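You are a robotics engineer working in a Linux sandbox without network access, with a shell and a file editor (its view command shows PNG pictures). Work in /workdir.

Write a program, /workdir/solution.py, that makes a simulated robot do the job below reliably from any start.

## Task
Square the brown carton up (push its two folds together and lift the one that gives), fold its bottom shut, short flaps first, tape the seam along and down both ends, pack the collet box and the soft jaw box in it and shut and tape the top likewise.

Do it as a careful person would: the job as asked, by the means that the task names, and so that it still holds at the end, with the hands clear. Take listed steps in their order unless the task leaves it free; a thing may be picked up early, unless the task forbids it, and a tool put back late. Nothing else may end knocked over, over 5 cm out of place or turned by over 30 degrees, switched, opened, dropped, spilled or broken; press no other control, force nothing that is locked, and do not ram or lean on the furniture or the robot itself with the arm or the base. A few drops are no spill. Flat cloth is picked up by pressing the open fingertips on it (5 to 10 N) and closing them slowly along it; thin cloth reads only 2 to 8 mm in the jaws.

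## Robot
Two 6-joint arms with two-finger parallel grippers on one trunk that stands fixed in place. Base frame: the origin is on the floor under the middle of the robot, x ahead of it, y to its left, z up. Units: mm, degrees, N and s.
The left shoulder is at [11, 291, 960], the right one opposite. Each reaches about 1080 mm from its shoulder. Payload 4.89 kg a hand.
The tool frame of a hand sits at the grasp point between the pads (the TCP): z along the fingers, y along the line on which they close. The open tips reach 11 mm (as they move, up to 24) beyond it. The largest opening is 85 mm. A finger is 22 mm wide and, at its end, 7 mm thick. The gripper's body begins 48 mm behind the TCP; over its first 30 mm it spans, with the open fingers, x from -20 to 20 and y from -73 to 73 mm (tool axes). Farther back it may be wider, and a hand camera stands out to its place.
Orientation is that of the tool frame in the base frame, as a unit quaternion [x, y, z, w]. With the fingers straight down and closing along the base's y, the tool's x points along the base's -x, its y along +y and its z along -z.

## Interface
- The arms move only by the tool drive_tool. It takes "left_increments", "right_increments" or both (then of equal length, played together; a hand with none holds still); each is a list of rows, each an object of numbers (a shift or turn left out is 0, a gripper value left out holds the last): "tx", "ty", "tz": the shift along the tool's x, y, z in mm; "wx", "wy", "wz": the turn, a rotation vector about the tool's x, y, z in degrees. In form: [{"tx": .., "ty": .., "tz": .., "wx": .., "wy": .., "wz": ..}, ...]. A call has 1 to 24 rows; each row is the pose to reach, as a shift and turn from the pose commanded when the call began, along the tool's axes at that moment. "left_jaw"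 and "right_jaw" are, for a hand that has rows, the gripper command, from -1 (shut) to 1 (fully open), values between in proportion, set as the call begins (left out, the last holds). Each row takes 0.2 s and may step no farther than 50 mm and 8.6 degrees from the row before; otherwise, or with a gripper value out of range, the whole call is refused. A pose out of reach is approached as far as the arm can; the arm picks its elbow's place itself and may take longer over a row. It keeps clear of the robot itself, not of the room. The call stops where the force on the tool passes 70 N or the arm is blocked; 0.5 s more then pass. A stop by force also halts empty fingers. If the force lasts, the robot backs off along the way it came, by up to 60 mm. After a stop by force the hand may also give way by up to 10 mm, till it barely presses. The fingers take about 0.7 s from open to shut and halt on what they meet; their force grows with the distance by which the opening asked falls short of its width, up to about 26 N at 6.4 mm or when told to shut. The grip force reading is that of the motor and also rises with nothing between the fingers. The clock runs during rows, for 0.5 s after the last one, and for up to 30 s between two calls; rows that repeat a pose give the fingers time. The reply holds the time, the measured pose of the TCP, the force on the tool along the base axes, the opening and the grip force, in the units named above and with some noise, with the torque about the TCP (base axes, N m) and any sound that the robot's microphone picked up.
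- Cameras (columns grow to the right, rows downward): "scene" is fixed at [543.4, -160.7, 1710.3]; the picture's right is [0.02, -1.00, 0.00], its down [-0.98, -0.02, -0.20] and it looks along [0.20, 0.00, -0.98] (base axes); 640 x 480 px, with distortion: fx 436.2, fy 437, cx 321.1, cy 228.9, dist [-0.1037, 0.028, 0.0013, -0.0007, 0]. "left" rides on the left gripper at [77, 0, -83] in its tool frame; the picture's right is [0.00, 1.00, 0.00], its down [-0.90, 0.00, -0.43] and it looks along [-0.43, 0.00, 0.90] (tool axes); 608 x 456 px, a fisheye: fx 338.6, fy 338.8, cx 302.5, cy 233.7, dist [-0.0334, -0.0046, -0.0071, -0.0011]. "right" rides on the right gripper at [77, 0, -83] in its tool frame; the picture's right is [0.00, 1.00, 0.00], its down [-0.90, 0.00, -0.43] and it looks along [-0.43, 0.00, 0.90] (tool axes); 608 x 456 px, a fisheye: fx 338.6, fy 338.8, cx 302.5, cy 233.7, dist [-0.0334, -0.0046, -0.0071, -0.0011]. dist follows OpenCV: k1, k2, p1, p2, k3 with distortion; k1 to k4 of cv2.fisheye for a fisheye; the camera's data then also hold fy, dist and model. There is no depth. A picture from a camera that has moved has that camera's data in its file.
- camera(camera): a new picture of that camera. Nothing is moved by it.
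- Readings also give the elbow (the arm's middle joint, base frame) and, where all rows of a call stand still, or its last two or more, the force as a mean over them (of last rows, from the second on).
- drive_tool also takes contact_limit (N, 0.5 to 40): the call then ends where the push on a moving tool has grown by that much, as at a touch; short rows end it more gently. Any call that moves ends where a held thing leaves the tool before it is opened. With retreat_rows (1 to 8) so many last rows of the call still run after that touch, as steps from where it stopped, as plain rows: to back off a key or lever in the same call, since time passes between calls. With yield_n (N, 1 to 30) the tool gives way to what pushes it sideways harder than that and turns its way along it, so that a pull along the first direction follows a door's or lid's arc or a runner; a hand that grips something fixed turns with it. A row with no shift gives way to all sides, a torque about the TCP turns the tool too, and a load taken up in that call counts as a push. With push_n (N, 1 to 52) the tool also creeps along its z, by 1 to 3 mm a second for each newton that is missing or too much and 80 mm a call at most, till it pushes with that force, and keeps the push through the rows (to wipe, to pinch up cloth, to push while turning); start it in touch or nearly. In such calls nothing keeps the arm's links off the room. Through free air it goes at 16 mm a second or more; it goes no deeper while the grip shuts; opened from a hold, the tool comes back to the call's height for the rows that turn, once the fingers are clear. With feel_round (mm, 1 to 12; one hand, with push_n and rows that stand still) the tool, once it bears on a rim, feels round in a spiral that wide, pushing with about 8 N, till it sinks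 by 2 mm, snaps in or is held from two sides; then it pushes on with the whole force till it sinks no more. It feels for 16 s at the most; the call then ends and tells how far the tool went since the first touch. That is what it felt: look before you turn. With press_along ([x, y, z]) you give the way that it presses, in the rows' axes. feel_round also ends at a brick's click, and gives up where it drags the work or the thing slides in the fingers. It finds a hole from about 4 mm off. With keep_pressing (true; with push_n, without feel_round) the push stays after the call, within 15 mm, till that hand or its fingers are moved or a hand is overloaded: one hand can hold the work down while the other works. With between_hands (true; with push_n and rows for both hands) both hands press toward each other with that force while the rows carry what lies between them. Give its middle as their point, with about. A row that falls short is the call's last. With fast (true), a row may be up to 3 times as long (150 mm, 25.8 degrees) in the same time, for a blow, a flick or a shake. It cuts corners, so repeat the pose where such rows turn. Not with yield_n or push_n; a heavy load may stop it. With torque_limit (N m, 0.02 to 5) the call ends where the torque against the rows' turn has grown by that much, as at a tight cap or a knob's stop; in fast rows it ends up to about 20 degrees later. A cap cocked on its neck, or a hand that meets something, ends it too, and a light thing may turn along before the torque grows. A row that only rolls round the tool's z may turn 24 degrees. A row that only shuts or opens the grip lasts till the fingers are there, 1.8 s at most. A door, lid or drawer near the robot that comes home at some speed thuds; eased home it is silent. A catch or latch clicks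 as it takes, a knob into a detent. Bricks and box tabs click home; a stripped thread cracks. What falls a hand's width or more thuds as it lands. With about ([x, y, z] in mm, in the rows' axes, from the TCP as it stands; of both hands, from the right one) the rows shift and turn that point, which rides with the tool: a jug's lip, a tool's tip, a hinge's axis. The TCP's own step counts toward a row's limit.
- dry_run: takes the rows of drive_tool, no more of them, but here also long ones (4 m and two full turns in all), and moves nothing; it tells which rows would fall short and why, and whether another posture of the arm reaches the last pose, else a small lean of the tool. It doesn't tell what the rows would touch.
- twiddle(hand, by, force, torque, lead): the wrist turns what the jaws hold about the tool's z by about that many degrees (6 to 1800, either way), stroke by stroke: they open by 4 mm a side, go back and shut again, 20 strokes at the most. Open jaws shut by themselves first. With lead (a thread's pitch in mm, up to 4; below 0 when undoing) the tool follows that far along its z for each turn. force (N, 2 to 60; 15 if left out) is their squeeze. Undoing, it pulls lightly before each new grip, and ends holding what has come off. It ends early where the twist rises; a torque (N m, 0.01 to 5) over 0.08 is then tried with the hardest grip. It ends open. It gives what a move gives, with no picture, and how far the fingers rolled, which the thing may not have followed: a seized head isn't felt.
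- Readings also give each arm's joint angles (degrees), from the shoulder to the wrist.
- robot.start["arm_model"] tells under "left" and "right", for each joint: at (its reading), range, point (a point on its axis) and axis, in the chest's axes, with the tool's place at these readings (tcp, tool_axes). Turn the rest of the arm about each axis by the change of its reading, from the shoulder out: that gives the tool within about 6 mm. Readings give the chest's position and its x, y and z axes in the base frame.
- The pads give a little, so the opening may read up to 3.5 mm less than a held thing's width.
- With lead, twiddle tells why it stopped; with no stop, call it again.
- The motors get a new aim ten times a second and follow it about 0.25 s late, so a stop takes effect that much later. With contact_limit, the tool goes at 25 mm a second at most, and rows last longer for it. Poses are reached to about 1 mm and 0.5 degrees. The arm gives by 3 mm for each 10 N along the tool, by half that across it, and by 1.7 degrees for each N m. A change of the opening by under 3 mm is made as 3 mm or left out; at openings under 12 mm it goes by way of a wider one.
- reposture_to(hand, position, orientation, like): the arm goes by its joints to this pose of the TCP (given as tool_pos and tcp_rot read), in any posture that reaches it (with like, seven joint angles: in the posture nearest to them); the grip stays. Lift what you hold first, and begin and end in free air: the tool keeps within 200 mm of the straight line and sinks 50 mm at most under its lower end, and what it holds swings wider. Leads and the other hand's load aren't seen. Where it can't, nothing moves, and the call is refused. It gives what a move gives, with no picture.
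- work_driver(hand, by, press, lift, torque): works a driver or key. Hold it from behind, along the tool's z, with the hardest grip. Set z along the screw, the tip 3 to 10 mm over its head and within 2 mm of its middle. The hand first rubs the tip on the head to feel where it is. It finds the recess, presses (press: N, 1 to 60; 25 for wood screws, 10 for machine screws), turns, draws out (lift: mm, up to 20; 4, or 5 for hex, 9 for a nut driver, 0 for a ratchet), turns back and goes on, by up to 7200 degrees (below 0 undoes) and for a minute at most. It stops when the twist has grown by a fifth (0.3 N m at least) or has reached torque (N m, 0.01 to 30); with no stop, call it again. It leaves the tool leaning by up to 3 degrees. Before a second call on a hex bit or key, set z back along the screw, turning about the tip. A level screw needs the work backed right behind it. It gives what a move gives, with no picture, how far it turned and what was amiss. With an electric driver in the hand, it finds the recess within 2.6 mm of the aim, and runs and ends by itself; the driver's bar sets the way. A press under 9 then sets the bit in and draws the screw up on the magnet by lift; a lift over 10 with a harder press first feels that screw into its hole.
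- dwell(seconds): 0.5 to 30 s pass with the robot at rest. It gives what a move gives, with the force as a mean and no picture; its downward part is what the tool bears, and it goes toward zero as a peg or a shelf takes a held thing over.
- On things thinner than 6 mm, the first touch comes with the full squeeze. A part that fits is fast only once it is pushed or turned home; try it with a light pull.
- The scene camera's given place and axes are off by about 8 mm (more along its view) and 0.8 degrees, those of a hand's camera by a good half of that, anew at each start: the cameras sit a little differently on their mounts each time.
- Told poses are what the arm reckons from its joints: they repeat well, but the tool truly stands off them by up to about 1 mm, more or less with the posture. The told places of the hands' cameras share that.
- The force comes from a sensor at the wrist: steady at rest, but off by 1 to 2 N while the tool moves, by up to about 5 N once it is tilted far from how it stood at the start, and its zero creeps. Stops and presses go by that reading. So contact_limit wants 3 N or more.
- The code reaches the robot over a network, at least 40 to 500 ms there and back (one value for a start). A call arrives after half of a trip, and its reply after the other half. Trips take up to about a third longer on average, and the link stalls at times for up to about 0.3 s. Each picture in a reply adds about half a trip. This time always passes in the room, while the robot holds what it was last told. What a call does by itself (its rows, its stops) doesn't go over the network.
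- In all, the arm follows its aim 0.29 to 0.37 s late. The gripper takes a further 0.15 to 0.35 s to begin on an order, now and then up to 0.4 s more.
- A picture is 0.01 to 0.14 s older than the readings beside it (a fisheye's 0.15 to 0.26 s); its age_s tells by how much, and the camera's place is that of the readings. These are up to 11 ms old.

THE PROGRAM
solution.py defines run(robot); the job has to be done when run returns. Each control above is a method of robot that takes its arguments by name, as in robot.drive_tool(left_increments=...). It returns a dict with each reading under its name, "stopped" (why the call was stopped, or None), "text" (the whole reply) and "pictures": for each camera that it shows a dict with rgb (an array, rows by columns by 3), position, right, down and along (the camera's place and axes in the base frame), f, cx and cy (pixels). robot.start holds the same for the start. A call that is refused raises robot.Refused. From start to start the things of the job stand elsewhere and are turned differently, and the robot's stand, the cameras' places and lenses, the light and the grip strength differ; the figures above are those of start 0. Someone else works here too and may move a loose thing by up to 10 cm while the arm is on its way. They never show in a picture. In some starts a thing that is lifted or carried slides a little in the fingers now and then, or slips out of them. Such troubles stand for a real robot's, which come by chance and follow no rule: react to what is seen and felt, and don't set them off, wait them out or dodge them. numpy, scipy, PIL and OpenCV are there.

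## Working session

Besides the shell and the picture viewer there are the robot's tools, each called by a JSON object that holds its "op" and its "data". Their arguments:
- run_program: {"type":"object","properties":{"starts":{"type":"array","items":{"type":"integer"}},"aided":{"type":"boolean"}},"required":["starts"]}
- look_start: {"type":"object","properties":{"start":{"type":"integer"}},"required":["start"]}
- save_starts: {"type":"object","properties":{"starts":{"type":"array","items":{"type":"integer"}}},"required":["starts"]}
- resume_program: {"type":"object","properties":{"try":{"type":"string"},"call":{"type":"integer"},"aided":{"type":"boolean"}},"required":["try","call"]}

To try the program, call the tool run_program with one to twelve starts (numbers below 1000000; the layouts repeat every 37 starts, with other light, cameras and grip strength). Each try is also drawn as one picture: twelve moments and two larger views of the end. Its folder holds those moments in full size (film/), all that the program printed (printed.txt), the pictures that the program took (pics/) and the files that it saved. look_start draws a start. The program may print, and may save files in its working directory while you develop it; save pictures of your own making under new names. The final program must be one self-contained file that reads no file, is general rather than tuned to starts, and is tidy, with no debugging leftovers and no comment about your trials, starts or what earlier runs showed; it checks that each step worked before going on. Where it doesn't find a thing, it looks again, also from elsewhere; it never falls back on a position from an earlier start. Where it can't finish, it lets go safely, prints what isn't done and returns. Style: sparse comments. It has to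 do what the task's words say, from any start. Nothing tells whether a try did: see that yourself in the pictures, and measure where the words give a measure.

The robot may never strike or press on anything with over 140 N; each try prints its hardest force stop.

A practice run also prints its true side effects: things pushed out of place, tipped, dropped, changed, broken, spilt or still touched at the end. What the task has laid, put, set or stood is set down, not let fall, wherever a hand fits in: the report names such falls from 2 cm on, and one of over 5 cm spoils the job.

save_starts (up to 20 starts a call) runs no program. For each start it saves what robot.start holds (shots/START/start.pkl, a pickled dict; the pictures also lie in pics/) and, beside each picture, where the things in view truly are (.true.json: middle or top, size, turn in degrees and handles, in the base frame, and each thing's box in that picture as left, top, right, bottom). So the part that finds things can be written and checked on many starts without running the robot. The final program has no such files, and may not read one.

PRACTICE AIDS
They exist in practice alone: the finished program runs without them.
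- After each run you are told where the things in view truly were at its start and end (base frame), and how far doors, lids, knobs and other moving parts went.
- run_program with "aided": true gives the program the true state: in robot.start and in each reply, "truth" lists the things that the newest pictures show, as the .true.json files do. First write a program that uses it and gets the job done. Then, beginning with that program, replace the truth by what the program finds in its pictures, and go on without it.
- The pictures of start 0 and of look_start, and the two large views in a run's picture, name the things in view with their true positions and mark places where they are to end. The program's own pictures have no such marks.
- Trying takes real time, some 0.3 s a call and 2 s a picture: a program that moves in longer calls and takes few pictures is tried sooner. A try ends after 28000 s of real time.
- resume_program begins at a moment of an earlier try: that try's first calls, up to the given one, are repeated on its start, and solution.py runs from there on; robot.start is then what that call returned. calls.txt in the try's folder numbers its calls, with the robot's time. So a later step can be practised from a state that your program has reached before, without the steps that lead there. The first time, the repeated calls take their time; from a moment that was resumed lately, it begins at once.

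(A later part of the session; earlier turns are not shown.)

```bash
cd /workdir/dev; cat find.py poses.py
```

```text
# ---------------------------------------------------------------- finding things

CELL = 4.


def overhead(height):
    return level_grid(np.array([760., -40., TABLE + height]), np.eye(3), 680, 760, CELL)


def patches(mask, grid, close, shrink):
    """Outlines in base x, y of the patches of an overhead mask, the largest first."""
    mask = mask.astype(np.uint8)
    for kind, size in ((cv2.MORPH_CLOSE, close), (cv2.MORPH_OPEN, shrink)):
        mask = cv2.morphologyEx(mask, kind, cv2.getStructuringElement(cv2.MORPH_ELLIPSE, (size, size)))
    outlines = [np.float32(c[:, 0] * CELL + grid[0, 0, :2])
                for c in cv2.findContours(mask, cv2.RETR_EXTERNAL, cv2.CHAIN_APPROX_NONE)[0]]
    return sorted(outlines, key=cv2.contourArea, reverse=True)


def rectangles(view, colour, height, least_area):
    """x, y, yaw of the long side, length and width of each patch of a colour."""
    grid = overhead(height)
    for patch in patches(view.sample(view.mask(colour), grid) > .5, grid, 3, 3)[:4]:
        if cv2.contourArea(patch) > least_area:
            (x, y), (length, width), yaw = cv2.minAreaRect(patch)
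            yield (x, y, yaw, length, width) if length > width else (x, y, yaw + 90, width, length)


def flat_carton(p):
    return lying_carton(*p, 2.)


def slot_darkness(view, x, y, yaw):
    """How plainly the slots between the upper flaps show where this pose has them."""
    grid = level_grid(np.array([x, y, TABLE + 12]) + heading(yaw) * 40, level(yaw), 14, 110, 2)
    grid = grid[np.abs(np.arange(-110, 111, 2)) > 60]
    value = view.sample(view.hsv[..., 2], grid)
    return np.mean(np.median(value, axis=1) - value[:, 3:-3].min(1))


def find_flat(view):
    for x, y, yaw, _, _ in rectangles(view, 'card', 10, 35000):
        start = np.array([x, y]) - heading(yaw)[:2] * WIDE
        (x, y, yaw), agree, against = fit([view], flat_carton, [*start, yaw], [50, 50, 20], 'brown')
        flipped = (*(np.array([x, y]) + heading(yaw)[:2] * 2 * WIDE), yaw + 180)
        guess = max((x, y, yaw), flipped, key=lambda p: slot_darkness(view, *p))
        pose, agree, against = fit([view], flat_carton, guess, [50, 50, 20], 'brown')
        if agree > 30 and against < .45:
            return np.array([*pose[:2], wrap(pose[2])])


def find_box(view, name):
    """x, y, yaw and the size as it lies."""
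    colour, size = BOXES[name]
    for x, y, yaw, _, _ in rectangles(view, colour, 25, 1500):
        fits = [(fit([view], lambda p: box_blocks(*p, s), [x, y, yaw], [50, 50, 20], colour, spacing=5.), s)
                for s in (size, size[[0, 2, 1]])]
        (pose, agree, against), lying = max(fits, key=lambda f: f[0][1] * (1 - f[0][2]) * (1.15 if f[1] is size else 1))
        if agree > 28 and against < .2:
            return pose, lying


def find_gun(view):
    red = list(rectangles(view, 'red', 45, 1800))
    for hub, handle in ((a, b) for a in red for b in red if a[3] < 1.5 * a[4] and b[3] > 1.5 * b[4]):
        way = np.subtract(hub[:2], handle[:2])
        if 90 < np.linalg.norm(way) < 170:
            yaw = np.degrees(np.arctan2(way[1], way[0])) - 13
            guess = np.array(hub[:2]) - (lying_gun(0, 0, yaw)[1] @ HUB)[:2]
            pose, agree, against = fit([view], lambda p: gun_blocks(lying_gun(*p)), [*guess, yaw], [50, 50, 20], 'warm')
            if agree > 18 and against < .3:
                return pose


def find_table(view):
    """The outlines of the table top and of the leaflet that stands on it."""
    grid = overhead(0)
    _, saturation, value = cv2.split(view.sample(view.hsv, grid))
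    blue = (view.sample(view.mask('table'), grid) > .5) & (np.abs(saturation - .43) < .11) & (np.abs(value - .67) < .15)
    top = patches(blue | (view.sample(view.mask('brown'), grid) > .5), grid, 3, 9)
    if top and cv2.contourArea(top[0]) > 1.5e5:
        table = cv2.convexHull(np.vstack(patches(blue & filled(top[0], grid), grid, 1, 9)))
        white = patches((saturation < .2) & (value > .6) & filled(table, grid), grid, 5, 3)
        return table, cv2.convexHull(white[0]) if white else None


def filled(outline_xy, grid):
    return cv2.fillPoly(np.zeros(grid.shape[:2], np.uint8), [np.int32((outline_xy - grid[0, 0, :2]) / CELL)], 1) > 0


def inside(outline_xy, point):
    """How far a point lies inside an outline; negative outside."""
    return cv2.pointPolygonTest(outline_xy, (float(point[0]), float(point[1])), True)


# ---------------------------------------------------------------- poses of the hands

WORK_YAW, TURN_YAW = -45., -72.         # how the carton lies for folding and taping, and for turning
BEST_SPOT = np.array([690., -40.])      # where both arms have most room
SIDES = {'left': -1, 'right': 1}
ON_FLAPS, ON_BOTTOM, ON_SIDE = HIGH + FLAP, HIGH + 2.5, WIDE + BOARD      # heights of the carton's middle
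CLEAR = TABLE + 240
FLOOR = 45.         # the inside floor below the carton's middle
SET_TIME = 7.       # seconds for a bent crease to take its set


def upright(point, yaw):
    return np.asarray(point, float), leaning(heading(yaw), 0)


HOME = {'left': upright([430, 480, 1050], 180), 'right': upright([430, -520, 1050], 180)}


def above(hand, spot, yaw, height):
    """A reachable pose from which the hand's camera, standing toward `yaw`, looks at the spot."""
    spot = np.array([spot[0], spot[1], 0.])
    toward = unit(SHOULDER * [1, SIDES[hand], 0] - spot)
    for back in range(0, 500, 20):
        pose = upright(spot + toward * back + heading(yaw) * 45 + UP * (TABLE + height), yaw)
        if slack(hand, pose) > 8:
            return pose


def pinch(centre, yaw, swung, gap):
    """Both hands with their fingertips on the end walls, swung about the long axis from overhead."""
    a = heading(yaw)
    e = UP * cosd(swung) + heading(yaw + 90) * sind(swung)
    return {h: placed(centre + s * a * (LONG + gap), axes(-s * a * cosd(50) - e * sind(50), s * a * sind(50) - e * cosd(50)),
                      [-11, 0, 19]) for h, s in SIDES.items()}


def on_flap(hinge, out, fold, R, radius=52., gap=0., face=1):
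    """Shut fingertips on the outer (face 1) or inner (-1) face of a flap folded inward by `fold`."""
    along, normal = UP * cosd(fold) - out * sind(fold), (out * cosd(fold) + UP * sind(fold)) * face
    corner = 11 * abs(R[:, 0] @ normal) + 7 * abs(R[:, 1] @ normal)
    return placed(hinge + along * radius + normal * (BOARD / 2 + corner + gap), R, [0, 0, TIP])


def paths(steps):
    return {h: [step[h] for step in steps] for h in steps[0]}


def handle_grip(along, lean, depth=1.):
    """The hand's pose in the gun's frame."""
    ahead, _, down = np.eye(3)
    return np.array([along, 18., depth]), axes(down * cosd(lean) + ahead * sind(lean), ahead)


HANDLE, GRIP_ALONG, GRIP_LEAN = 22., -43., 25.
TAPING_GRIP, END_GRIP = handle_grip(GRIP_ALONG, GRIP_LEAN), handle_grip(-128., 50., -3.)


def gun_upright(roller, way, angle):
    """The gun with its roller at a point, travelling along `way`, the handle raised from it by `angle`."""
    ahead, axle = -(way * cosd(angle) + UP * sind(angle)), np.cross(way, UP)
    return placed(roller, np.column_stack([ahead, np.cross(axle, ahead), axle]), ROLLER)
```

```bash
cd /workdir/dev; cat job.py
```

```text
# ---------------------------------------------------------------- the job

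class Job:
    def __init__(self, robot):
        self.arms = Arms(robot)
        self.mounts = {camera: np.zeros(6) for camera in ('scene',) + HANDS}
        self.table = self.leaflet = self.spot = None
        self.boxes, self.packed = {}, []
        self.gun = self.gun_home = self.gun_grip = None
        self.xy, self.yaw, self.corner, self.height = None, 0., 2., None
        self.upper, self.lower = np.zeros(4), np.zeros(4)

    # ------------------------------------------------------------ looking

    def view(self, camera):
        return View(camera, self.arms.picture(camera), self.mounts)

    def view_from(self, hand, pose, height=CLEAR - 30):
        self.arms.travel(height, jaws={hand: 85}, **{hand: pose})
        self.arms.wait()
        return self.view(hand)

    def go_home(self, *hands):
        away = [h for h in hands if np.linalg.norm(self.arms.aim[h][0] - HOME[h][0]) > 10]
        if away:
            self.arms.travel(CLEAR, jaws={h: 85 for h in away}, **{h: HOME[h] for h in away})

    def search(self, finder, what, hands):
        """Looks from above, then with the hands from several places."""
        self.go_home(*hands)
        found = finder(self.view('scene'))
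        for hand in hands:
            spots = ((950, -400), (900, -150), (700, -250)) if hand == 'right' else ((600, 250), (550, 0), (750, 50))
            for spot in spots:
                if found is None:
                    self.go_home(*(h for h in HANDS if h != hand))
                    found = finder(self.view_from(hand, above(hand, spot, 200, 330)))
        if found is None:
            raise Trouble(f'the {what} is not in sight')
        return found

    def calibrate(self):
        """Finds the cameras' true mounts from views of the flat carton."""
        self.go_home(*HANDS)
        for _ in range(3):
            guess = self.search(find_flat, 'carton', HANDS)
            middle = guess[:2] + heading(guess[2])[:2] * WIDE
            views = []
            for hand, yaws in (('left', (135, 225, 315)), ('right', (225, 135, 45))):
                views += [self.view_from(hand, above(hand, middle, yaw, 190)) for yaw in yaws]
                self.go_home(hand)
            views.append(self.view('scene'))
            pose, agree, against = fit(views, flat_carton, guess, [50, 50, 20], 'brown', cameras=tuple(self.mounts))
            LOG(self, 'calibrate', pose, agree, against)
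            if agree > 300 and against < .06:
                self.xy, self.yaw = pose[:2], pose[2]
                return views[-1]
            self.mounts.update({camera: np.zeros(6) for camera in self.mounts})
        raise Trouble('the views of the carton disagree')

    def survey(self):
        scene = self.calibrate()
        outlines = find_table(scene)
        self.table, self.leaflet = outlines or self.search(find_table, 'table', HANDS)
        for name in BOXES:
            self.boxes[name] = find_box(scene, name) or self.search(lambda v: find_box(v, name), name, HANDS)
        self.gun = find_gun(scene)
        if self.gun is None:
            self.gun = self.search(find_gun, 'tape gun', ('right',))
        self.go_home(*HANDS)
        self.spot = self.work_spot()
        LOG(self, 'survey', self.spot, self.gun)

    def from_leaflet(self, point):
        return 1e3 if self.leaflet is None else -inside(self.leaflet, point)

    def work_spot(self):
        a, v = level(WORK_YAW)[:2, :2].T
        gun = np.array([compose(lying_gun(*self.gun), (np.array([x, y, 0.]), np.eye(3)))[0][:2]
                        for x, y in ((-150, 8), (-80, 8), (0, -50), (38, -64), (76, -50), (141, 40))])

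        def cost(p):
            beside = (gun - p)[np.abs((gun - p) @ v) < 140] @ a
            lacks = (135 - inside(self.table, p), 245 - self.from_leaflet(p), 300 - beside.min(initial=1e3),
                     np.linalg.norm(p + a * 150 - SHOULDER[:2]) - 800)
            return np.linalg.norm(p - BEST_SPOT) + np.maximum(lacks, 0) @ [12, 6, 6, 3]
        return min((BEST_SPOT + a * i + v * j for i in range(-160, 61, 10) for j in range(-200, 101, 5)), key=cost)

    # ------------------------------------------------------------ the boxes

    def see_box(self, name):
        for attempt in range(3):
            found = find_box(self.view_from('left', above('left', self.boxes[name][0], 225 - 45 * attempt, 170)), name)
            if found:
                self.boxes[name] = found
                return
            self.boxes[name] = self.search(lambda v: find_box(v, name), name, HANDS)
        raise Trouble(f'the {name} is not seen from near')

    def take_box(self, name):
        """Lifts a box by its middle, a little off the table. Returns the hand's pose where it took it."""
        arms = self.arms
        for _ in range(4):
            self.see_box(name)
            (x, y, yaw), size = self.boxes[name]
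            grips = [upright(np.array([x, y, TABLE + size[2] - 3]) - heading(way) * 8, way) for way in (yaw, yaw + 180)]
            grip = max(grips, key=lambda g: min(slack('left', g), 25) + min(self.from_leaflet(g[0] + g[1][:, 0] * 100), 50))
            arms.travel(TABLE + 110, jaws={'left': size[1] + 16}, left=backed(grip, 40))
            if arms.move(left=grip, step=10, contact_limit=6):
                arms.grip(5, left=0)
                arms.move(left=backed(grip, 48), step=15)
                if abs(arms.width('left') - size[1] + 1.5) < 5:
                    return grip
                arms.move(left=grip, step=6, contact_limit=5)
                arms.grip(left=85)
            arms.reach(left=backed(grip, 90))
        raise Trouble(f'the {name} could not be taken')

    def set_down(self, hand, pose, opening):
        """Lowers what the hand holds till it bears, lets go and backs off."""
        arms = self.arms
        arms.move(step=4, contact_limit=4, **{hand: shifted(pose, -UP * 8)})
        arms.grip(4, **{hand: opening})

    def aside(self, point):
        """How far a box at this point would stay clear of the carton's and the hands' room."""
        a, v = level(WORK_YAW)[:2, :2].T
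        d = point - self.spot
        start, goal = self.xy + heading(self.yaw)[:2] * WIDE, self.spot + a * WIDE
        swept = min(np.linalg.norm(point - start - (goal - start) * s) for s in np.linspace(0, 1, 8))
        return min(np.linalg.norm(d) - 260, max(-385 - d @ a, abs(d @ v) - 135), swept - 265)

    def parking_spot(self, name):
        a, v = level(WORK_YAW)[:2, :2].T
        other = next(pose[:2] for n, (pose, _) in self.boxes.items() if n != name)

        def cost(p):
            lacks = (70 - inside(self.table, p), 70 - inside(self.table, p + v * 100), 115 - self.from_leaflet(p),
                     125 - np.linalg.norm(p - other), 15 - self.aside(p), 10 - slack('left', upright([*p, TABLE + 40], 180)))
            return np.linalg.norm(p - self.boxes[name][0][:2]) + np.maximum(lacks, 0) @ [40, 10, 20, 20, 15, 40]
        return min((self.spot + a * i + v * j for i in range(-520, -150, 15) for j in range(-150, 400, 15)), key=cost)

    def park_box(self, name):
        """Sets a box aside, carrying it low and round the leaflet."""
        v = heading(WORK_YAW + 90)
        spot = self.parking_spot(name)
        for _ in range(4):
            grip = self.take_box(name)
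            size = self.boxes[name][1]
            down = upright([*(spot + v[:2] * 8), grip[0][2]], WORK_YAW - 90)
            front = 1e4 if self.leaflet is None else (self.leaflet[:, 0] @ v[:2]).min() - 140
            via = [shifted(pose, v * min(front - pose[0] @ v, 0) + UP * 48) for pose in (grip, down)]
            if self.arms.move(left=via[:1] + swing('left', *via) + [backed(down, 48), backed(down, 12)], step=35, twist=8):
                self.set_down('left', down, size[1] + 16)
            self.boxes[name] = np.array([*self.arms.aim['left'][0][:2], WORK_YAW - 90]), size
            self.arms.reach(left=backed(self.arms.aim['left'], 70))
            self.see_box(name)
            LOG(self, 'parked', name, self.boxes[name][0], spot)
            if self.aside(self.boxes[name][0][:2]) > min(self.aside(spot) - 15, 0):
                return
        raise Trouble(f'the {name} stays in the way')

    # ------------------------------------------------------------ the flat carton

    def see_flat(self):
        for attempt in range(3):
            middle = self.xy + heading(self.yaw)[:2] * WIDE
            found = find_flat(self.view_from('right', above('right', middle, 225 - 45 * attempt, 230)))
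            if found is not None:
                self.xy, self.yaw = found[:2], found[2]
                return
            found = self.search(find_flat, 'carton', HANDS)
            self.xy, self.yaw = found[:2], found[2]
        raise Trouble('the flat carton is not seen from near')

    def slide_flat(self):
        """Drags the flat carton to the work spot under the right fingertips."""
        arms = self.arms
        self.go_home('left')
        for _ in range(5):
            self.see_flat()
            spin = wrap(WORK_YAW - self.yaw)
            LOG(self, 'flat', self.xy, self.yaw)
            if np.linalg.norm(self.xy - self.spot) < 15 and abs(spin) < 5:
                return
            spin = np.clip(spin, -90, 90)
            start, goal = self.xy + heading(self.yaw)[:2] * WIDE, self.spot + heading(WORK_YAW)[:2] * WIDE
            way = min((self.yaw + 90 * k for k in (1, 3)), key=lambda w: abs(wrap(w + spin / 2 - 190)))
            arms.travel(TABLE + 110, jaws={'right': 85}, right=upright([*start, TABLE + 40], way))
            arms.move(right=upright([*start, TABLE + 12], way), step=4, contact_limit=4)
            z = arms.aim['right'][0][2] - 3
            arms.move(right=[upright([*(start + (goal - start) * s), z], way + spin * t)
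                             for s, t in ((0, 0), (.7, .2), (1, .6), (1, 1))], step=15, twist=4)
            SAY(self, 'dragged')
            arms.reach(right=backed(arms.aim['right'], 60))
        raise Trouble('the flat carton does not come to the work spot')

    def make_room(self):
        for name in sorted(BOXES, key=lambda n: -self.aside(self.boxes[n][0][:2])):
            if self.aside(self.boxes[name][0][:2]) < 0:
                self.park_box(name)
        self.slide_flat()

    # ------------------------------------------------------------ the opened carton

    def centre(self):
        return np.array([*self.xy, TABLE + self.height])

    def top(self):
        if self.height == ON_SIDE:
            return TABLE + 2 * ON_SIDE
        return TABLE + self.height + HIGH + FLAP * max(cosd(self.upper).max(), 0)

    def carton_model(self, p):
        if self.height == ON_SIDE:
            middle = p[:2] - heading(p[2])[:2] * WIDE * cosd(p[3])
            return lying_carton(*middle, *p[2:4], upper=p[4:], lower=self.lower)
        return carton_blocks(np.array([p[0], p[1], TABLE + self.height]), level(p[2]), p[3], p[4:], self.lower)

    def end_views(self, hands):
        over = self.top() + 45
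        poses = {}
        for h in hands:
            out = SIDES[h] * heading(self.yaw)
            options = [(np.array([*self.xy, over]) + out * (175 - 5 * k), leaning(out, 12 - k)) for k in range(13)]
            poses[h] = next((pose for pose in options if slack(h, pose) > 6), options[-1])
        self.arms.travel(over, jaws={h: 85 for h in hands}, **poses)
        self.arms.wait()
        return [self.view(h) for h in hands]

    def see_carton(self, hands=HANDS):
        for attempt in range(3):
            views = self.end_views(hands)
            guess, spread = np.array([*self.xy, self.yaw, self.corner, *self.upper]), [40, 40, 15, 8, 12, 12, 12, 12]
            enough = 30 * len(views)
            p, agree, against = fit(views, self.carton_model, guess, spread, 'brown')
            if agree < enough or against > .15:
                tries = [fit(views, self.carton_model, guess + [i, j, 0, 0, 0, 0, 0, 0], spread, 'brown', spacing=20.)
                         for i in range(-80, 81, 40) for j in range(-80, 81, 40)]
                p = max(tries, key=lambda t: t[1] * (1 - t[2]))[0]
                p, agree, against = fit(views, self.carton_model, [*p[:3], *guess[3:]], spread, 'brown')
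            LOG(self, 'carton', p, agree, against)
            if agree >= enough and against <= .25:
                moved = np.linalg.norm(p[:2] - self.xy)
                self.xy, self.yaw, self.corner, self.upper = p[:2], p[2], p[3], p[4:]
                if moved < 60:
                    return views
        raise Trouble('the carton is not where it was left')

    def square(self):
        arms = self.arms
        foot, a = np.array([*self.xy, TABLE]), heading(self.yaw)

        def left(s, h, lean=0.):
            return placed(foot + a * s + UP * (h + 22 * sind(lean)), leaning(-a, lean), [-11, 0, TIP])

        def right(s, h):
            return placed(foot + a * s + UP * h, leaning(a, 0), [-11, 0, TIP])

        def on_arc(angle, squeeze=0.):
            radius = np.interp(angle, (45, 73), (140, 126))
            return right(99 + radius * cosd(angle) - squeeze, radius * sind(angle) - 8 * max(cosd(angle), 0))

        arms.travel(TABLE + 150, jaws={'left': 0, 'right': 0}, left=left(-111, 18), right=right(251, 18))
        if not arms.move(left=left(-111, 3), right=right(251, 2), step=4, contact_limit=5):
            raise Trouble('a fingertip met something beside the carton')
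        arms.move(left=[left(-104, 3)] + [left(-86, 3)] * 2, right=[right(243, 2)] + [right(225, 2)] * 2, step=5)
        SAY(self, 'squeezed')
        lift = ((6, 14, 0), (9, 12, 0), (13, 8, 0), (20, 4, 0), (30, 2, 0), (40, 0, 10), (50, 0, 25), (60, 0, 40),
                (70, 0, 50), (80, 0, 50), (90, 0, 50), (105, 0, 50), (120, 0, 50))
        for part in (lift[:2], lift[2:5], lift[5:9], lift[9:]):
            arms.move(left=[left(-LONG + squeeze, 3, lean) for _, squeeze, lean in part],
                      right=[on_arc(angle, squeeze) for angle, squeeze, _ in part], step=7)
            SAY(self, part[-1][0])
        arms.move(right=on_arc(125), step=6)
        SAY(self, 125)
        arms.wait(SET_TIME)
        SAY(self, 'held')
        arms.move(right=[on_arc(angle) for angle in (110, 95, 85)], step=12)
        SAY(self, 'released')
        arms.move(left=[left(-130, 3, 50), left(-200, 30, 50)], right=[right(140, 130), right(160, 190)], step=12)
        SAY(self, 'leftoff')
        self.height, self.corner = ON_SIDE, 87.
        self.see_carton()

    def handle(self, yaw, turning):
        """Takes the carton between the hands, turns its near side up if asked, and sets it on the work spot."""
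        arms = self.arms
        swung = -55. if turning else -15.
        start, first = self.centre(), self.yaw
        arms.travel(start[2] + 110, jaws={h: 60 for h in HANDS}, **pinch(start, first, swung, 45))
        arms.tare(*HANDS)
        arms.move(step=8, **paths([pinch(start, first, swung, gap) for gap in (8, 3, -2, -2)]))
        SAY(self, 'pinched')
        height = self.height
        if turning:
            height = ON_SIDE if height != ON_SIDE else ON_BOTTOM if self.lower.any() else ON_FLAPS
        goal = np.array([*self.spot, TABLE + height])
        top = TABLE + (155 if turning else height + 12)
        steps = [pinch(np.array([*(self.xy + (self.spot - self.xy) * s), top]), first + (yaw - first) * s,
                       swung + 90 * s * turning, -2) for s in np.linspace(0, 1, 16 if turning else 6)]
        swung += 90 * turning
        held = arms.move(step=14, twist=6, **paths(steps + [pinch(goal + UP * 8, yaw, swung, -2)]))
        SAY(self, 'carried')
        arms.move(step=4, **pinch(goal - UP, yaw, swung, -2))
        SAY(self, 'down')
        arms.reach(step=8, **paths([pinch(goal, yaw, swung, gap) for gap in (6, 30)]))
        arms.move(**pinch(goal + UP * 50, yaw, -15, 40))
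        if turning and height == ON_SIDE:
            self.upper, self.lower = self.lower, self.upper
        self.xy, self.yaw, self.height = self.spot, yaw, height
        self.see_carton()

    def stand_up(self):
        self.handle(TURN_YAW, False)
        self.handle(TURN_YAW, True)
        self.handle(WORK_YAW, False)

    def turn_over(self):
        self.handle(TURN_YAW, False)
        self.handle(TURN_YAW, True)
        self.handle(TURN_YAW, True)
        self.handle(WORK_YAW, False)

    # ------------------------------------------------------------ the flaps

    def at_short_flaps(self, fold, gap=0.):
        a, lean = heading(self.yaw), np.interp(fold, (110, 165), (25, 10))
        return {h: on_flap(self.centre() + s * a * (LONG + BOARD / 2) + UP * (HIGH - 3.5), s * a, fold,
                           leaning(s * a, lean), gap=gap) for h, s in SIDES.items()}

    def at_long_flaps(self, fold, gap=0., radius=52., face=1):
        a, v = heading(self.yaw), heading(self.yaw + 90)
        return {h: on_flap(self.centre() - s * v * (WIDE + BOARD / 2) + UP * (HIGH + .5), -s * v, fold,
                           leaning(s * a, 30), radius, gap, face) for h, s in SIDES.items()}

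    def bend_flaps(self, at, folds, **options):
        """Bends two flaps through the folds, lets the creases take a set, and goes back the same way."""
        arms = self.arms
        steps = [at(fold) for fold in folds]
        arms.travel(self.centre()[2] + ON_FLAPS + 45, jaws={h: 0 for h in HANDS}, **at(folds[0], 20))
        bent = arms.move(step=8, **paths(steps), **options)
        SAY(self, f'bent {bent}')
        if bent:
            arms.wait(SET_TIME)
        reached = int(np.argmin([np.linalg.norm(step['left'][0] - arms.aim['left'][0]) for step in steps]))
        back = [fold for fold in folds[:reached][::-2] if abs(fold) >= .4 * abs(folds[reached])] or folds[:1]
        arms.move(step=15, **paths([at(fold) for fold in back] + [at(back[-1], 25)]))
        SAY(self, 'off')
        return bent

    def tuck(self):
        """The right hand holds both short flaps down while the left creases the far flap over them."""
        arms = self.arms
        a, v = heading(self.yaw), heading(self.yaw + 90)
        hold = upright(self.centre() - v * 35 + UP * (HIGH + 7), self.yaw - 90)
        corner = self.centre() + v * (WIDE + BOARD / 2) - a * (LONG - 11) + UP * HIGH

        def on_corner(fold):
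            way = UP * cosd(fold) - v * sind(fold)
            return corner + way * 60, axes(a * cosd(40) - way * sind(40), -a * sind(40) - way * cosd(40))

        first = self.upper[2]
        arms.travel(self.centre()[2] + ON_FLAPS + 45, jaws={'left': 50, 'right': 85},
                    left=backed(on_corner(first), 50), right=backed(hold, 50))
        arms.move(left=on_corner(first), right=hold, step=8)
        arms.grip(4, left=0)
        SAY(self, f"pinched {arms.width('left')}")
        arms.move(left=[on_corner(fold) for fold in np.linspace(first, 63, 14)], step=10)
        SAY(self, 'rolled')
        arms.move(right=backed(hold, 110))
        arms.wait(SET_TIME)
        SAY(self, 'held')
        arms.move(left=[on_corner(fold) for fold in (55, 45, 35)], step=10)
        arms.grip(left=30)
        arms.reach(left=backed(on_corner(35), 55), step=15)
        SAY(self, 'tucked')
        self.upper[2] = 33

    def fold_long_flaps(self):
        first = int(min(self.upper[::2]) // 10 * 10)
        return self.bend_flaps(self.at_long_flaps, range(first, 91, 10), contact_limit=16)

    def shut(self, short_fold):
        self.bend_flaps(self.at_short_flaps, range(0, short_fold + 1, short_fold // 15))
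        self.upper[1::2] = .58 * short_fold
        self.see_carton()
        for attempt in range(3):
            if attempt or .58 * short_fold < 85:
                self.tuck()
                self.see_carton()
            folded = self.fold_long_flaps()
            if folded:
                self.upper = np.array([52, 89, 52, 89.])
            self.see_carton()
            if folded:
                return
        raise Trouble('the long flaps jam')

    def fold_bottom(self):
        self.shut(150)

    def fold_top(self):
        self.shut(120)

    # ------------------------------------------------------------ packing

    def splay(self):
        self.bend_flaps(lambda fold, gap=0.: self.at_long_flaps(fold, gap, 58., -1), range(0, -51, -10))
        self.upper[::2] = -27
        self.see_carton()

    def put_in(self, name, along):
        """Sets a box down crosswise in the carton, tilted a little to keep the knuckles off the end."""
        arms = self.arms
        size = self.boxes[name][1]
        self.take_box(name)
        self.see_carton(('right',))
        self.go_home('right')
        a, v = heading(self.yaw), heading(self.yaw + 90)
        R = turn(v, -12 * np.sign(along)) @ leaning(-v, 0)
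        middle = self.centre() + a * along + v * 6 + UP * (size[2] / 2 - FLOOR + 5)
        down = placed(middle, R, [8, 0, size[2] / 2 - 3])
        over = shifted(down, UP * (FLOOR + ON_FLAPS + 15))
        if arms.travel(over[0][2], left=over):
            SAY(self, 'over')
            if arms.move(left=shifted(down, UP * 10), step=8, contact_limit=8):
                SAY(self, 'near')
                self.set_down('left', down, size[1] + 14)
                SAY(self, f"down {arms.aim['left'][0] - down[0]}")
        arms.reach(left=over, step=20)
        SAY(self, 'out')

    def pack(self):
        self.splay()
        for name, along in (('collet box', -34), ('soft jaw box', 36)):
            self.put_in(name, along)
        self.see_carton()

    # ------------------------------------------------------------ the tape gun

    def see_gun(self):
        for attempt in range(3):
            found = find_gun(self.view_from('right', above('right', self.gun, 200 + 25 * attempt, 200)))
            if found is not None:
                self.gun = found
                LOG(self, 'gun', found, truth(self.arms).get('red tape gun', {}).get('centre'), truth(self.arms).get('red tape gun', {}).get('yaw'))
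                return
            self.gun = self.search(find_gun, 'tape gun', ('right',))
        raise Trouble('the tape gun is not seen from near')

    def grip_handle(self, grip):
        arms = self.arms
        arms.travel(TABLE + 130, jaws={'right': 70}, right=shifted(grip, UP * 50))
        if arms.move(right=grip, step=10, contact_limit=6):
            arms.grip(5, right=0)
            if abs(arms.width('right') - HANDLE) < 5:
                return True
        self.leave_handle()
        return False

    def leave_handle(self):
        self.arms.grip(right=70)
        self.arms.reach(right=shifted(backed(self.arms.aim['right'], 25), UP * 50))

    def slide_gun(self, goal):
        """Slides the gun on the table by the end of its handle, which the hand reaches from farther off."""
        end = compose(lying_gun(*self.gun), END_GRIP)
        skew = next((s for s in range(0, 41, 4) if slack('right', (end[0], level(-s) @ end[1])) > 8), 40)
        start = end[0], level(-skew) @ end[1]
        if self.grip_handle(start):
            self.arms.move(right=compose(lying_gun(*goal), END_GRIP), step=12, twist=3)
            self.leave_handle()
            self.gun = np.array(goal, float)

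    def within_reach(self, grip, spare, spread):
        """The pose of the gun, near its home, where the hand reaches this grip."""
        def cost(change):
            pose = self.gun_home + change
            lacks = spare - slack('right', compose(lying_gun(*pose), grip)), 70 - inside(self.table, pose)
            return np.linalg.norm(change / spread) + np.maximum(lacks, 0).sum()
        return self.gun_home + min((np.array([x, y, spin], float) for x in range(-160, 1, 10) for y in (-30, 0, 30)
                                    for spin in range(-40, 1, 4)), key=cost)

    def gun_path(self, lying):
        """From just off the table to upright beside the carton."""
        a = heading(WORK_YAW)
        lifted = shifted(lying, UP * 60)
        ready = compose(gun_upright(np.array([*self.spot, TABLE + 150]) + a * 220, -a, 128), TAPING_GRIP)
        return [lifted] + swing('right', lifted, ready)

    def see_grip(self):
        """Measures how the gun sits in the hand, from its red hub."""
        view, hand = self.view('right'), self.arms.pose('right')

        def hub(p):
            return blocks(disc(compose(hand, inverse(handle_grip(*p))), HUB, HUB_RADIUS, .5))
        p, agree, against = max((fit([view], hub, [GRIP_ALONG, GRIP_LEAN + droop, 1], [10, 10, 1], 'red', None, spacing=8.)
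                                 for droop in (0, 12)), key=lambda f: f[1])
        LOG(self, 'grip', p, agree, against)
        keep(self.arms, 'grip', view.data)
        self.gun_grip = handle_grip(*p)
        return agree > 12 and abs(p[0] - GRIP_ALONG) < 20 and abs(p[1] - GRIP_LEAN) < 16

    def take_gun(self):
        arms = self.arms
        for _ in range(6):
            self.see_gun()
            if self.gun_home is None:
                self.gun_home = self.gun
            grip = compose(lying_gun(*self.gun), TAPING_GRIP)
            if slack('right', grip) < 10:
                self.slide_gun(self.within_reach(TAPING_GRIP, 25, [50, 50, 30]))
            elif self.grip_handle(grip):
                self.see_grip()
                if arms.move(right=self.gun_path(grip), step=35, twist=8):
                    arms.wait()
                    if self.see_grip():
                        return
                    self.lay_gun_down()
        raise Trouble('the tape gun could not be taken')

    def lay_gun_down(self):
        arms = self.arms
        lying = compose(lying_gun(*self.gun), self.gun_grip)
        if arms.move(right=self.gun_path(lying)[::-1] + [shifted(lying, UP * 30)], step=35, twist=8):
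            arms.move(right=shifted(lying, -UP * 6), step=5, contact_limit=5)
            SAY(self, f"laid {arms.aim['right'][0] - lying[0]}")
        self.leave_handle()

    def return_gun(self):
        for _ in range(3):
            self.see_gun()
            goal = self.within_reach(END_GRIP, 8, [30, 30, 24])
            if np.linalg.norm(self.gun[:2] - goal[:2]) < 15 and abs(wrap(self.gun[2] - goal[2])) < 5:
                return
            self.slide_gun(goal)
        raise Trouble('the tape gun is not back in its place')

    # ------------------------------------------------------------ taping

    def tape(self):
        arms = self.arms
        self.take_gun()
        self.see_carton(('left',))
        a, v = heading(self.yaw), heading(self.yaw + 90)
        top = self.centre() + UP * ON_BOTTOM

        def gun(along, height, angle):
            return compose(gun_upright(top + a * along + UP * height, -a, angle), self.gun_grip)

        def roll(*points, **options):
            done = arms.move(right=[gun(*p) for p in points], step=8, twist=5, **options)
            p = compose(arms.pose('right'), inverse(self.gun_grip))
            SAY(self, f"{points[-1]} {level(self.yaw).T @ (p[0] + p[1] @ ROLLER - top)} {arms.read.get('heard')}")
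            arms.read['heard'] = ''
            return done

        both = placed(top - a * 65 - UP * 4, leaning(-a, 25), [11, 0, 18])
        far = placed(top - a * 40 + v * 58 - UP * 4, leaning(v, 40), [11, 0, TIP])
        arms.travel(top[2] + 90, jaws={'left': 62}, left=shifted(both, UP * 55))
        arms.tare('left')
        arms.move(left=both, step=6)
        arms.move(right=gun(135, -65, 128), step=20)
        arms.tare('right')
        roll((104, -65, 128), contact_limit=3.5)
        arms.move(left=both, right=gun(110, -65, 128), step=3)
        roll((110, -40, 128))
        roll((110, -6, 128))
        roll(*[(101.5 + 8.5 * cosd(k), -1.5 + 8.5 * sind(k), 128 - k * .35) for k in (20, 45, 70, 90)])
        roll((50, 7, 95))
        off, over = shifted(both, UP * 50 - a * 30), shifted(far, UP * 45 - a * 30)
        arms.move(left=[shifted(both, UP * 30), off] + swing('left', off, over) + [shifted(far, UP * 30)], jaws={'left': 0})
        arms.tare('left')
        arms.move(left=far, step=8)
        roll((0, 7, 75), (-50, 7, 58))
        roll((-98, 7, 45))
        roll(*[(-101.5 + 8.5 * cosd(k), -1.5 + 8.5 * sind(k), 45 - (k - 90) * .25) for k in (110, 135, 160, 180)])
        roll((-110, -40, 22))
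        roll((-110, -84, 32))
        for angle in (38, 43, 48, 53, 58):
            if not roll((-110, -84, angle), contact_limit=5):
                roll((-110, -64, 40))
                for angle in (45, 50, 55, 60):
                    roll((-110, -64, angle))
                break
        roll((-150, -64, 55))
        arms.move(left=shifted(far, UP * 20 + v * 20), step=10)
        arms.move(right=[gun(-150, 30, 55), gun(0, 30, 75), gun(200, 30, 128)], step=35)
        self.lay_gun_down()
        self.upper[:] = 90
        for view in self.see_carton():
            keep(arms, 'taped', view.data)

    def finish(self):
        self.return_gun()
        self.go_home(*HANDS)
```

```bash
cd /workdir/dev; cat dbg.py tail.py plan.py off.py mkx.sh sheet.py; cat mock.py; ls /workdir/runs
```

```text
# ---- dev only
np.set_printoptions(precision=1,suppress=True,linewidth=200)
NCALL=[0]
def DEBUG(arms,reply):
    if reply['stopped'] and 'as much as was asked' not in reply['stopped']: print('  STOP t',reply['clock'],reply['stopped'][:90])
    for k in reply:
        if (' hand' in k and not k.startswith('stopped')) or ('heard' in k and reply[k]!='rip'): print('  MSG t',reply['clock'],k[:60],str(reply[k])[:170])
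def truth(b): return {t['name'].replace('brown carton ','').replace('brown ',''):t for t in b.read.get('truth',[])}
def angles(b):
    T=truth(b); c=T.get('carton',{})
    return ' '.join(f"{''.join(w[0] for w in k.split())}={t['now']:.0f}" for k,t in sorted(T.items()) if 'now' in t and abs(t['now'])>1.5 and k not in ('back wall','right wall'))+f" c={c.get('centre')} y={c.get('yaw')} t={c.get('tilt')}".replace('.0','')
def angles0(b):
    T=truth(b); c=T.get('carton',{})
    return ' '.join(f"{''.join(w[0] for w in k.split())}={t['now']:.0f}" for k,t in sorted(T.items()) if 'now' in t)+f" c={c.get('centre')} y={c.get('yaw')} t={c.get('tilt')}".replace('.0','')
def say(b,tag,a=None):
    a=heading(-45) if a is None else a
    M=np.array([a,np.cross(UP,a),UP])
    print(tag,'t',b.read['clock'],'FL',M@b.force('left'),'FR',M@b.force('right'),angles(b))
def keep(b,tag,pic):
    import pickle
    pickle.dump({'pic':pic,'truth':b.read.get('truth'),'poses':{h:b.pose(h) for h in HANDS},'w':{h:b.width(h) for h in HANDS}},open(f'k{NCALL[0]:03d}_{tag}.pkl','wb')); NCALL[0]+=1

def LOG(job,tag,*a):
    T=truth(job.arms); extra=''
    if tag in('carton',):
        w=[T.get(k,{}).get('centre') for k in ('left wall','right wall')]; c=T.get('carton',{})
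        extra=f"| true {(np.array(w[0])+w[1])[:2]/2 if None not in w else ''} {angles(job.arms)}"
    print(tag,f"t{job.arms.read['clock']:.0f}",*[np.round(x,2) if isinstance(x,float) else x for x in a],extra)
def SAY(job,tag):
    b=job.arms; M=level(job.yaw).T
    print(' ',tag,f"t{b.read['clock']:.0f}",'L',M@b.force('left'),'R',M@b.force('right'),angles(b))
class Counted:
    def __init__(s,r,n): s.r=r; s.n=n; s.start=r.start; s.Refused=r.Refused
    def __getattr__(s,k):
        f=getattr(s.r,k)
        def g(**kw):
            s.n+=1; return f(**kw)
        return g
def run(robot):
    import pickle,traceback
    robot=Counted(robot,0); job=Job(robot); first=0
    if RESUME:
        st=pickle.load(open(RESUME,'rb')); first=st.pop('step'); robot.n=st.pop('calls'); job.arms.aim=st.pop('aim'); job.__dict__.update(st)
    for i,step in list(enumerate(PLAN))[first:LAST]:
        st={k:v for k,v in job.__dict__.items() if k!='arms'}; st.update(step=i,calls=robot.n,aim=job.arms.aim)
        pickle.dump(st,open(f's{i}.pkl','wb')); print('==',i,step,'call',robot.n)
        try: getattr(job,step)()
        except Trouble as e: print('TROUBLE',e); break
    else:
        st={k:v for k,v in job.__dict__.items() if k!='arms'}; st.update(step=i+1,calls=robot.n,aim=job.arms.aim)
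        pickle.dump(st,open(f's{i+1}.pkl','wb')); print('== end call',robot.n)
PLAN=['survey','make_room','square','stand_up','fold_bottom','tape','turn_over','pack','fold_top','tape','finish']
import pickle,glob,os,sys,json
for f in ('base.py','vision.py','find.py','poses.py','job.py','dbg.py','body.py'): exec(open('/workdir/dev/'+f).read())
def LOG(*a): pass
def SAY(*a): pass
def load(path):
    c=json.load(open(path.replace('.png','.json'))); c['rgb']=cv2.imread(path)[:,:,::-1].copy(); c['position']=np.array(c['position']); return c
def save(im,n='a'): cv2.imwrite(f'/workdir/tmp/{n}.png',im[:,:,::-1])
#!/bin/bash
# usage: mkx.sh xfile LAST run step
cd /workdir/dev; ./mk.sh $2 $3 $4; cat $1 >> ../solution.py
import cv2,numpy as np,glob,sys,os
run=sorted(glob.glob('/workdir/runs/*'))[-1] if sys.argv[1]=='.' else glob.glob(f'/workdir/runs/{sys.argv[1]}*')[0]
pat=sys.argv[2] if len(sys.argv)>2 else '*'
cols=int(sys.argv[3]) if len(sys.argv)>3 else 3
sl=eval('np.s_['+sys.argv[4]+']') if len(sys.argv)>4 else slice(None)
fs=sorted(glob.glob(f'{run}/pics/*{pat}*.png'),key=lambda f:int(os.path.basename(f).split('_')[0]))[sl]
w=min(1920//cols,960); h=w*3//4
a=[]
for f in fs:
    im=cv2.resize(cv2.imread(f),(w,h),interpolation=cv2.INTER_AREA if w<608 else cv2.INTER_CUBIC)
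    cv2.putText(im,os.path.basename(f)[:-4],(5,18),0,.6,(0,255,255),2); a.append(im)
while len(a)%cols: a.append(a[0]*0)
cv2.imwrite('/workdir/tmp/a.png',np.vstack([np.hstack(a[i:i+cols]) for i in range(0,len(a),cols)]))
print(run,len(fs))
exec(open('/workdir/dev/off.py').read())
def keep(*a): pass
def DEBUG(*a): pass
LAY=pickle.load(open('/workdir/tmp/lay2.pkl','rb'))
class Fake:
    def __init__(s):
        s.P={h:HOME[h] for h in HANDS}; s.log=[]; s.tag=''; s.w={'left':85,'right':85}; s.start=s.rd(); s.calls=0; s.t=0; s.job=None
    def rd(s):
        d={'stopped':None,'clock':0,'pictures':{k:None for k in ('scene',)+HANDS}}
        for h in HANDS:
            d[h+'_tool_pos']=s.P[h][0]; d[h+'_tcp_rot']=Rotation.from_matrix(s.P[h][1]).as_quat(); d[h+'_force']=[0,0,0]; d[h+'_width']=s.w[h]
        return d
    def dwell(s,seconds): s.t+=seconds; s.calls+=1; return s.rd()
    def camera(s,camera): s.calls+=1; return s.rd()
    def drive_tool(s,**k):
        P0=dict(s.P); n=max(len(k.get(h+'_increments',[])) for h in HANDS); s.calls+=1; s.t+=.2*n+.8
        import inspect
        tag='/'.join(f.function+(':%d'%f.lineno if f.function in ('tape','tuck') else '') for f in inspect.stack(0)[1:][::-1] if f.function in Job.__dict__)
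        for h in HANDS:
            if h+'_jaw' in k: s.w[h]=max((k[h+'_jaw']+1)*42.5,22 if h=='right' else 50)
        for i in range(n):
            for h in HANDS:
                if h+'_increments' in k:
                    r=k[h+'_increments'][i]
                    s.P[h]=compose(P0[h],(np.array([r['tx'],r['ty'],r['tz']]),Rotation.from_rotvec([r['wx'],r['wy'],r['wz']],degrees=True).as_matrix()))
            s.log.append((tag,dict(s.P),s.job.holding))
        return s.rd()
class MJ(Job):
    holding=False
    def view(s,c): return None
    def see_carton(s,hands=HANDS): s.end_views(hands); return []
    def see_gun(s): s.view_from('right', above('right', s.gun, 200, 200))
    def see_box(s,name): s.view_from('left', above('left', s.boxes[name][0], 225, 170))
    def see_grip(s): s.gun_grip=TAPING_GRIP; s.holding=True; return True
    def leave_handle(s): s.holding=False; Job.leave_handle(s)
    def see_flat(s):
        if getattr(s,'seen',0): s.xy,s.yaw=s.spot,-45.
        s.seen=1; middle = s.xy + heading(s.yaw)[:2] * WIDE; s.view_from('right', above('right', middle, 225, 230))
    def calibrate(s):
        middle = s.xy + heading(s.yaw)[:2] * WIDE
        for hand, yaws in (('left', (135, 225, 315)), ('right', (225, 135, 45))):
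            for yaw in yaws: s.view_from(hand, above(hand, middle, yaw, 190))
            s.go_home(hand)
LEAF={}
for k in LAY:
    for f in glob.glob(f'/workdir/shots/{k}/pics/*.true.json'):
        for t in json.load(open(f))['things']:
            if 'leaflet' in t['name']: LEAF[k]=(np.array(t['centre']),t['yaw'])
def make(k):
    l=LAY[k]; r=Fake(); j=MJ(r); r.job=j; j.k=k
    j.table,j.leaflet,j.gun,j.spot=l['table'],l['leaflet'],l['gun'].copy(),l['spot']
    c,yaw=l['lay']['brown carton']; j.xy,j.yaw=np.array(c[:2]),yaw
    j.boxes={n:(np.array([*l['lay'][n][0][:2],l['lay'][n][1]]),BOXES[n][1]) for n in BOXES}
    j.spot=j.work_spot()
    return r,j
def leafdist(k,B):
    c,yaw=LEAF[k]; q=(B[:,:3]-[c[0],c[1],TABLE])@level(yaw)
    y=np.abs(q[:,1]); z=q[:,2]; A=np.array([96.5,0]); D=np.array([-96.5,265]); P=np.column_stack([y,z])
    t=np.clip((P-A)@D/(D@D),0,1); d=np.linalg.norm(P-A-t[:,None]*D,axis=1)*np.sign((P-A)@np.array([265,96.5]))
    e=np.abs(q[:,0])-210
    return np.where(e>0,np.hypot(np.maximum(d,0),e),d)-B[:,3], 160-q[:,1]-B[:,3]
def report(r,j,out):
    for tag,P,held in r.log:
        B={h:balls(h,P[h]) for h in HANDS}; d=out.setdefault(tag,{})
        def m(k,x,i=None):
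            if x<d.get(k,(999,))[0]: d[k]=(round(x),j.k,i)
        m('sL',slack('left',P['left'])); m('sR',slack('right',P['right'])); g=gap(B['left'],B['right']); m('gap',g[0],tuple(map(int,g[1])))
        A=np.vstack([B['left'],B['right']])
        if held:
            G=gun_balls(compose(P['right'],inverse(TAPING_GRIP))); g=gap(G,B['left']); m('gun',g[0],tuple(map(int,g[1]))); A=np.vstack([A,G])
        z=A[:,2]-A[:,3]-TABLE; z[[37,75]]=999; m('z',z.min(),int(z.argmin()))
        if j.k in LEAF:
            l,w=leafdist(j.k,A); m('leaf',l.min(),int(l.argmin())); m('wall',w.min(),int(w.argmin()))
LIM=dict(sL=6,sR=6,gap=45,gun=25,z=15,leaf=25,wall=30)
def show(out):
    for t,d in out.items():
        bad={k:x for k,x in d.items() if x[0]<LIM[k]}
        if bad: print(t,bad)
def whole(ks,first=True):
    out={}
    for k in ks:
        r,j=make(k)
        try:
            j.calibrate(); j.make_room(); j.square(); j.stand_up()
            j.fold_bottom(); j.tape(); j.turn_over(); j.pack(); j.fold_top(); j.tape(); j.finish()
        except Trouble as e: print(k,'TROUBLE',e)
        report(r,j,out)
    print(r.calls,round(r.t)); show(out)
002_start1
004_start20
005_start4
006_start4
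007_start4
008_start4
009_start20
010_start20
011_start20
012_start20
013_start17
014_start17
015_start17
016_start17
017_start17
018_start17
019_start17
020_start17
021_start17
022_start17
023_start17
024_start17
025_start17
026_start13
026_start27
026_start5
026_start7
027_start21
028_start21
029_start21
```

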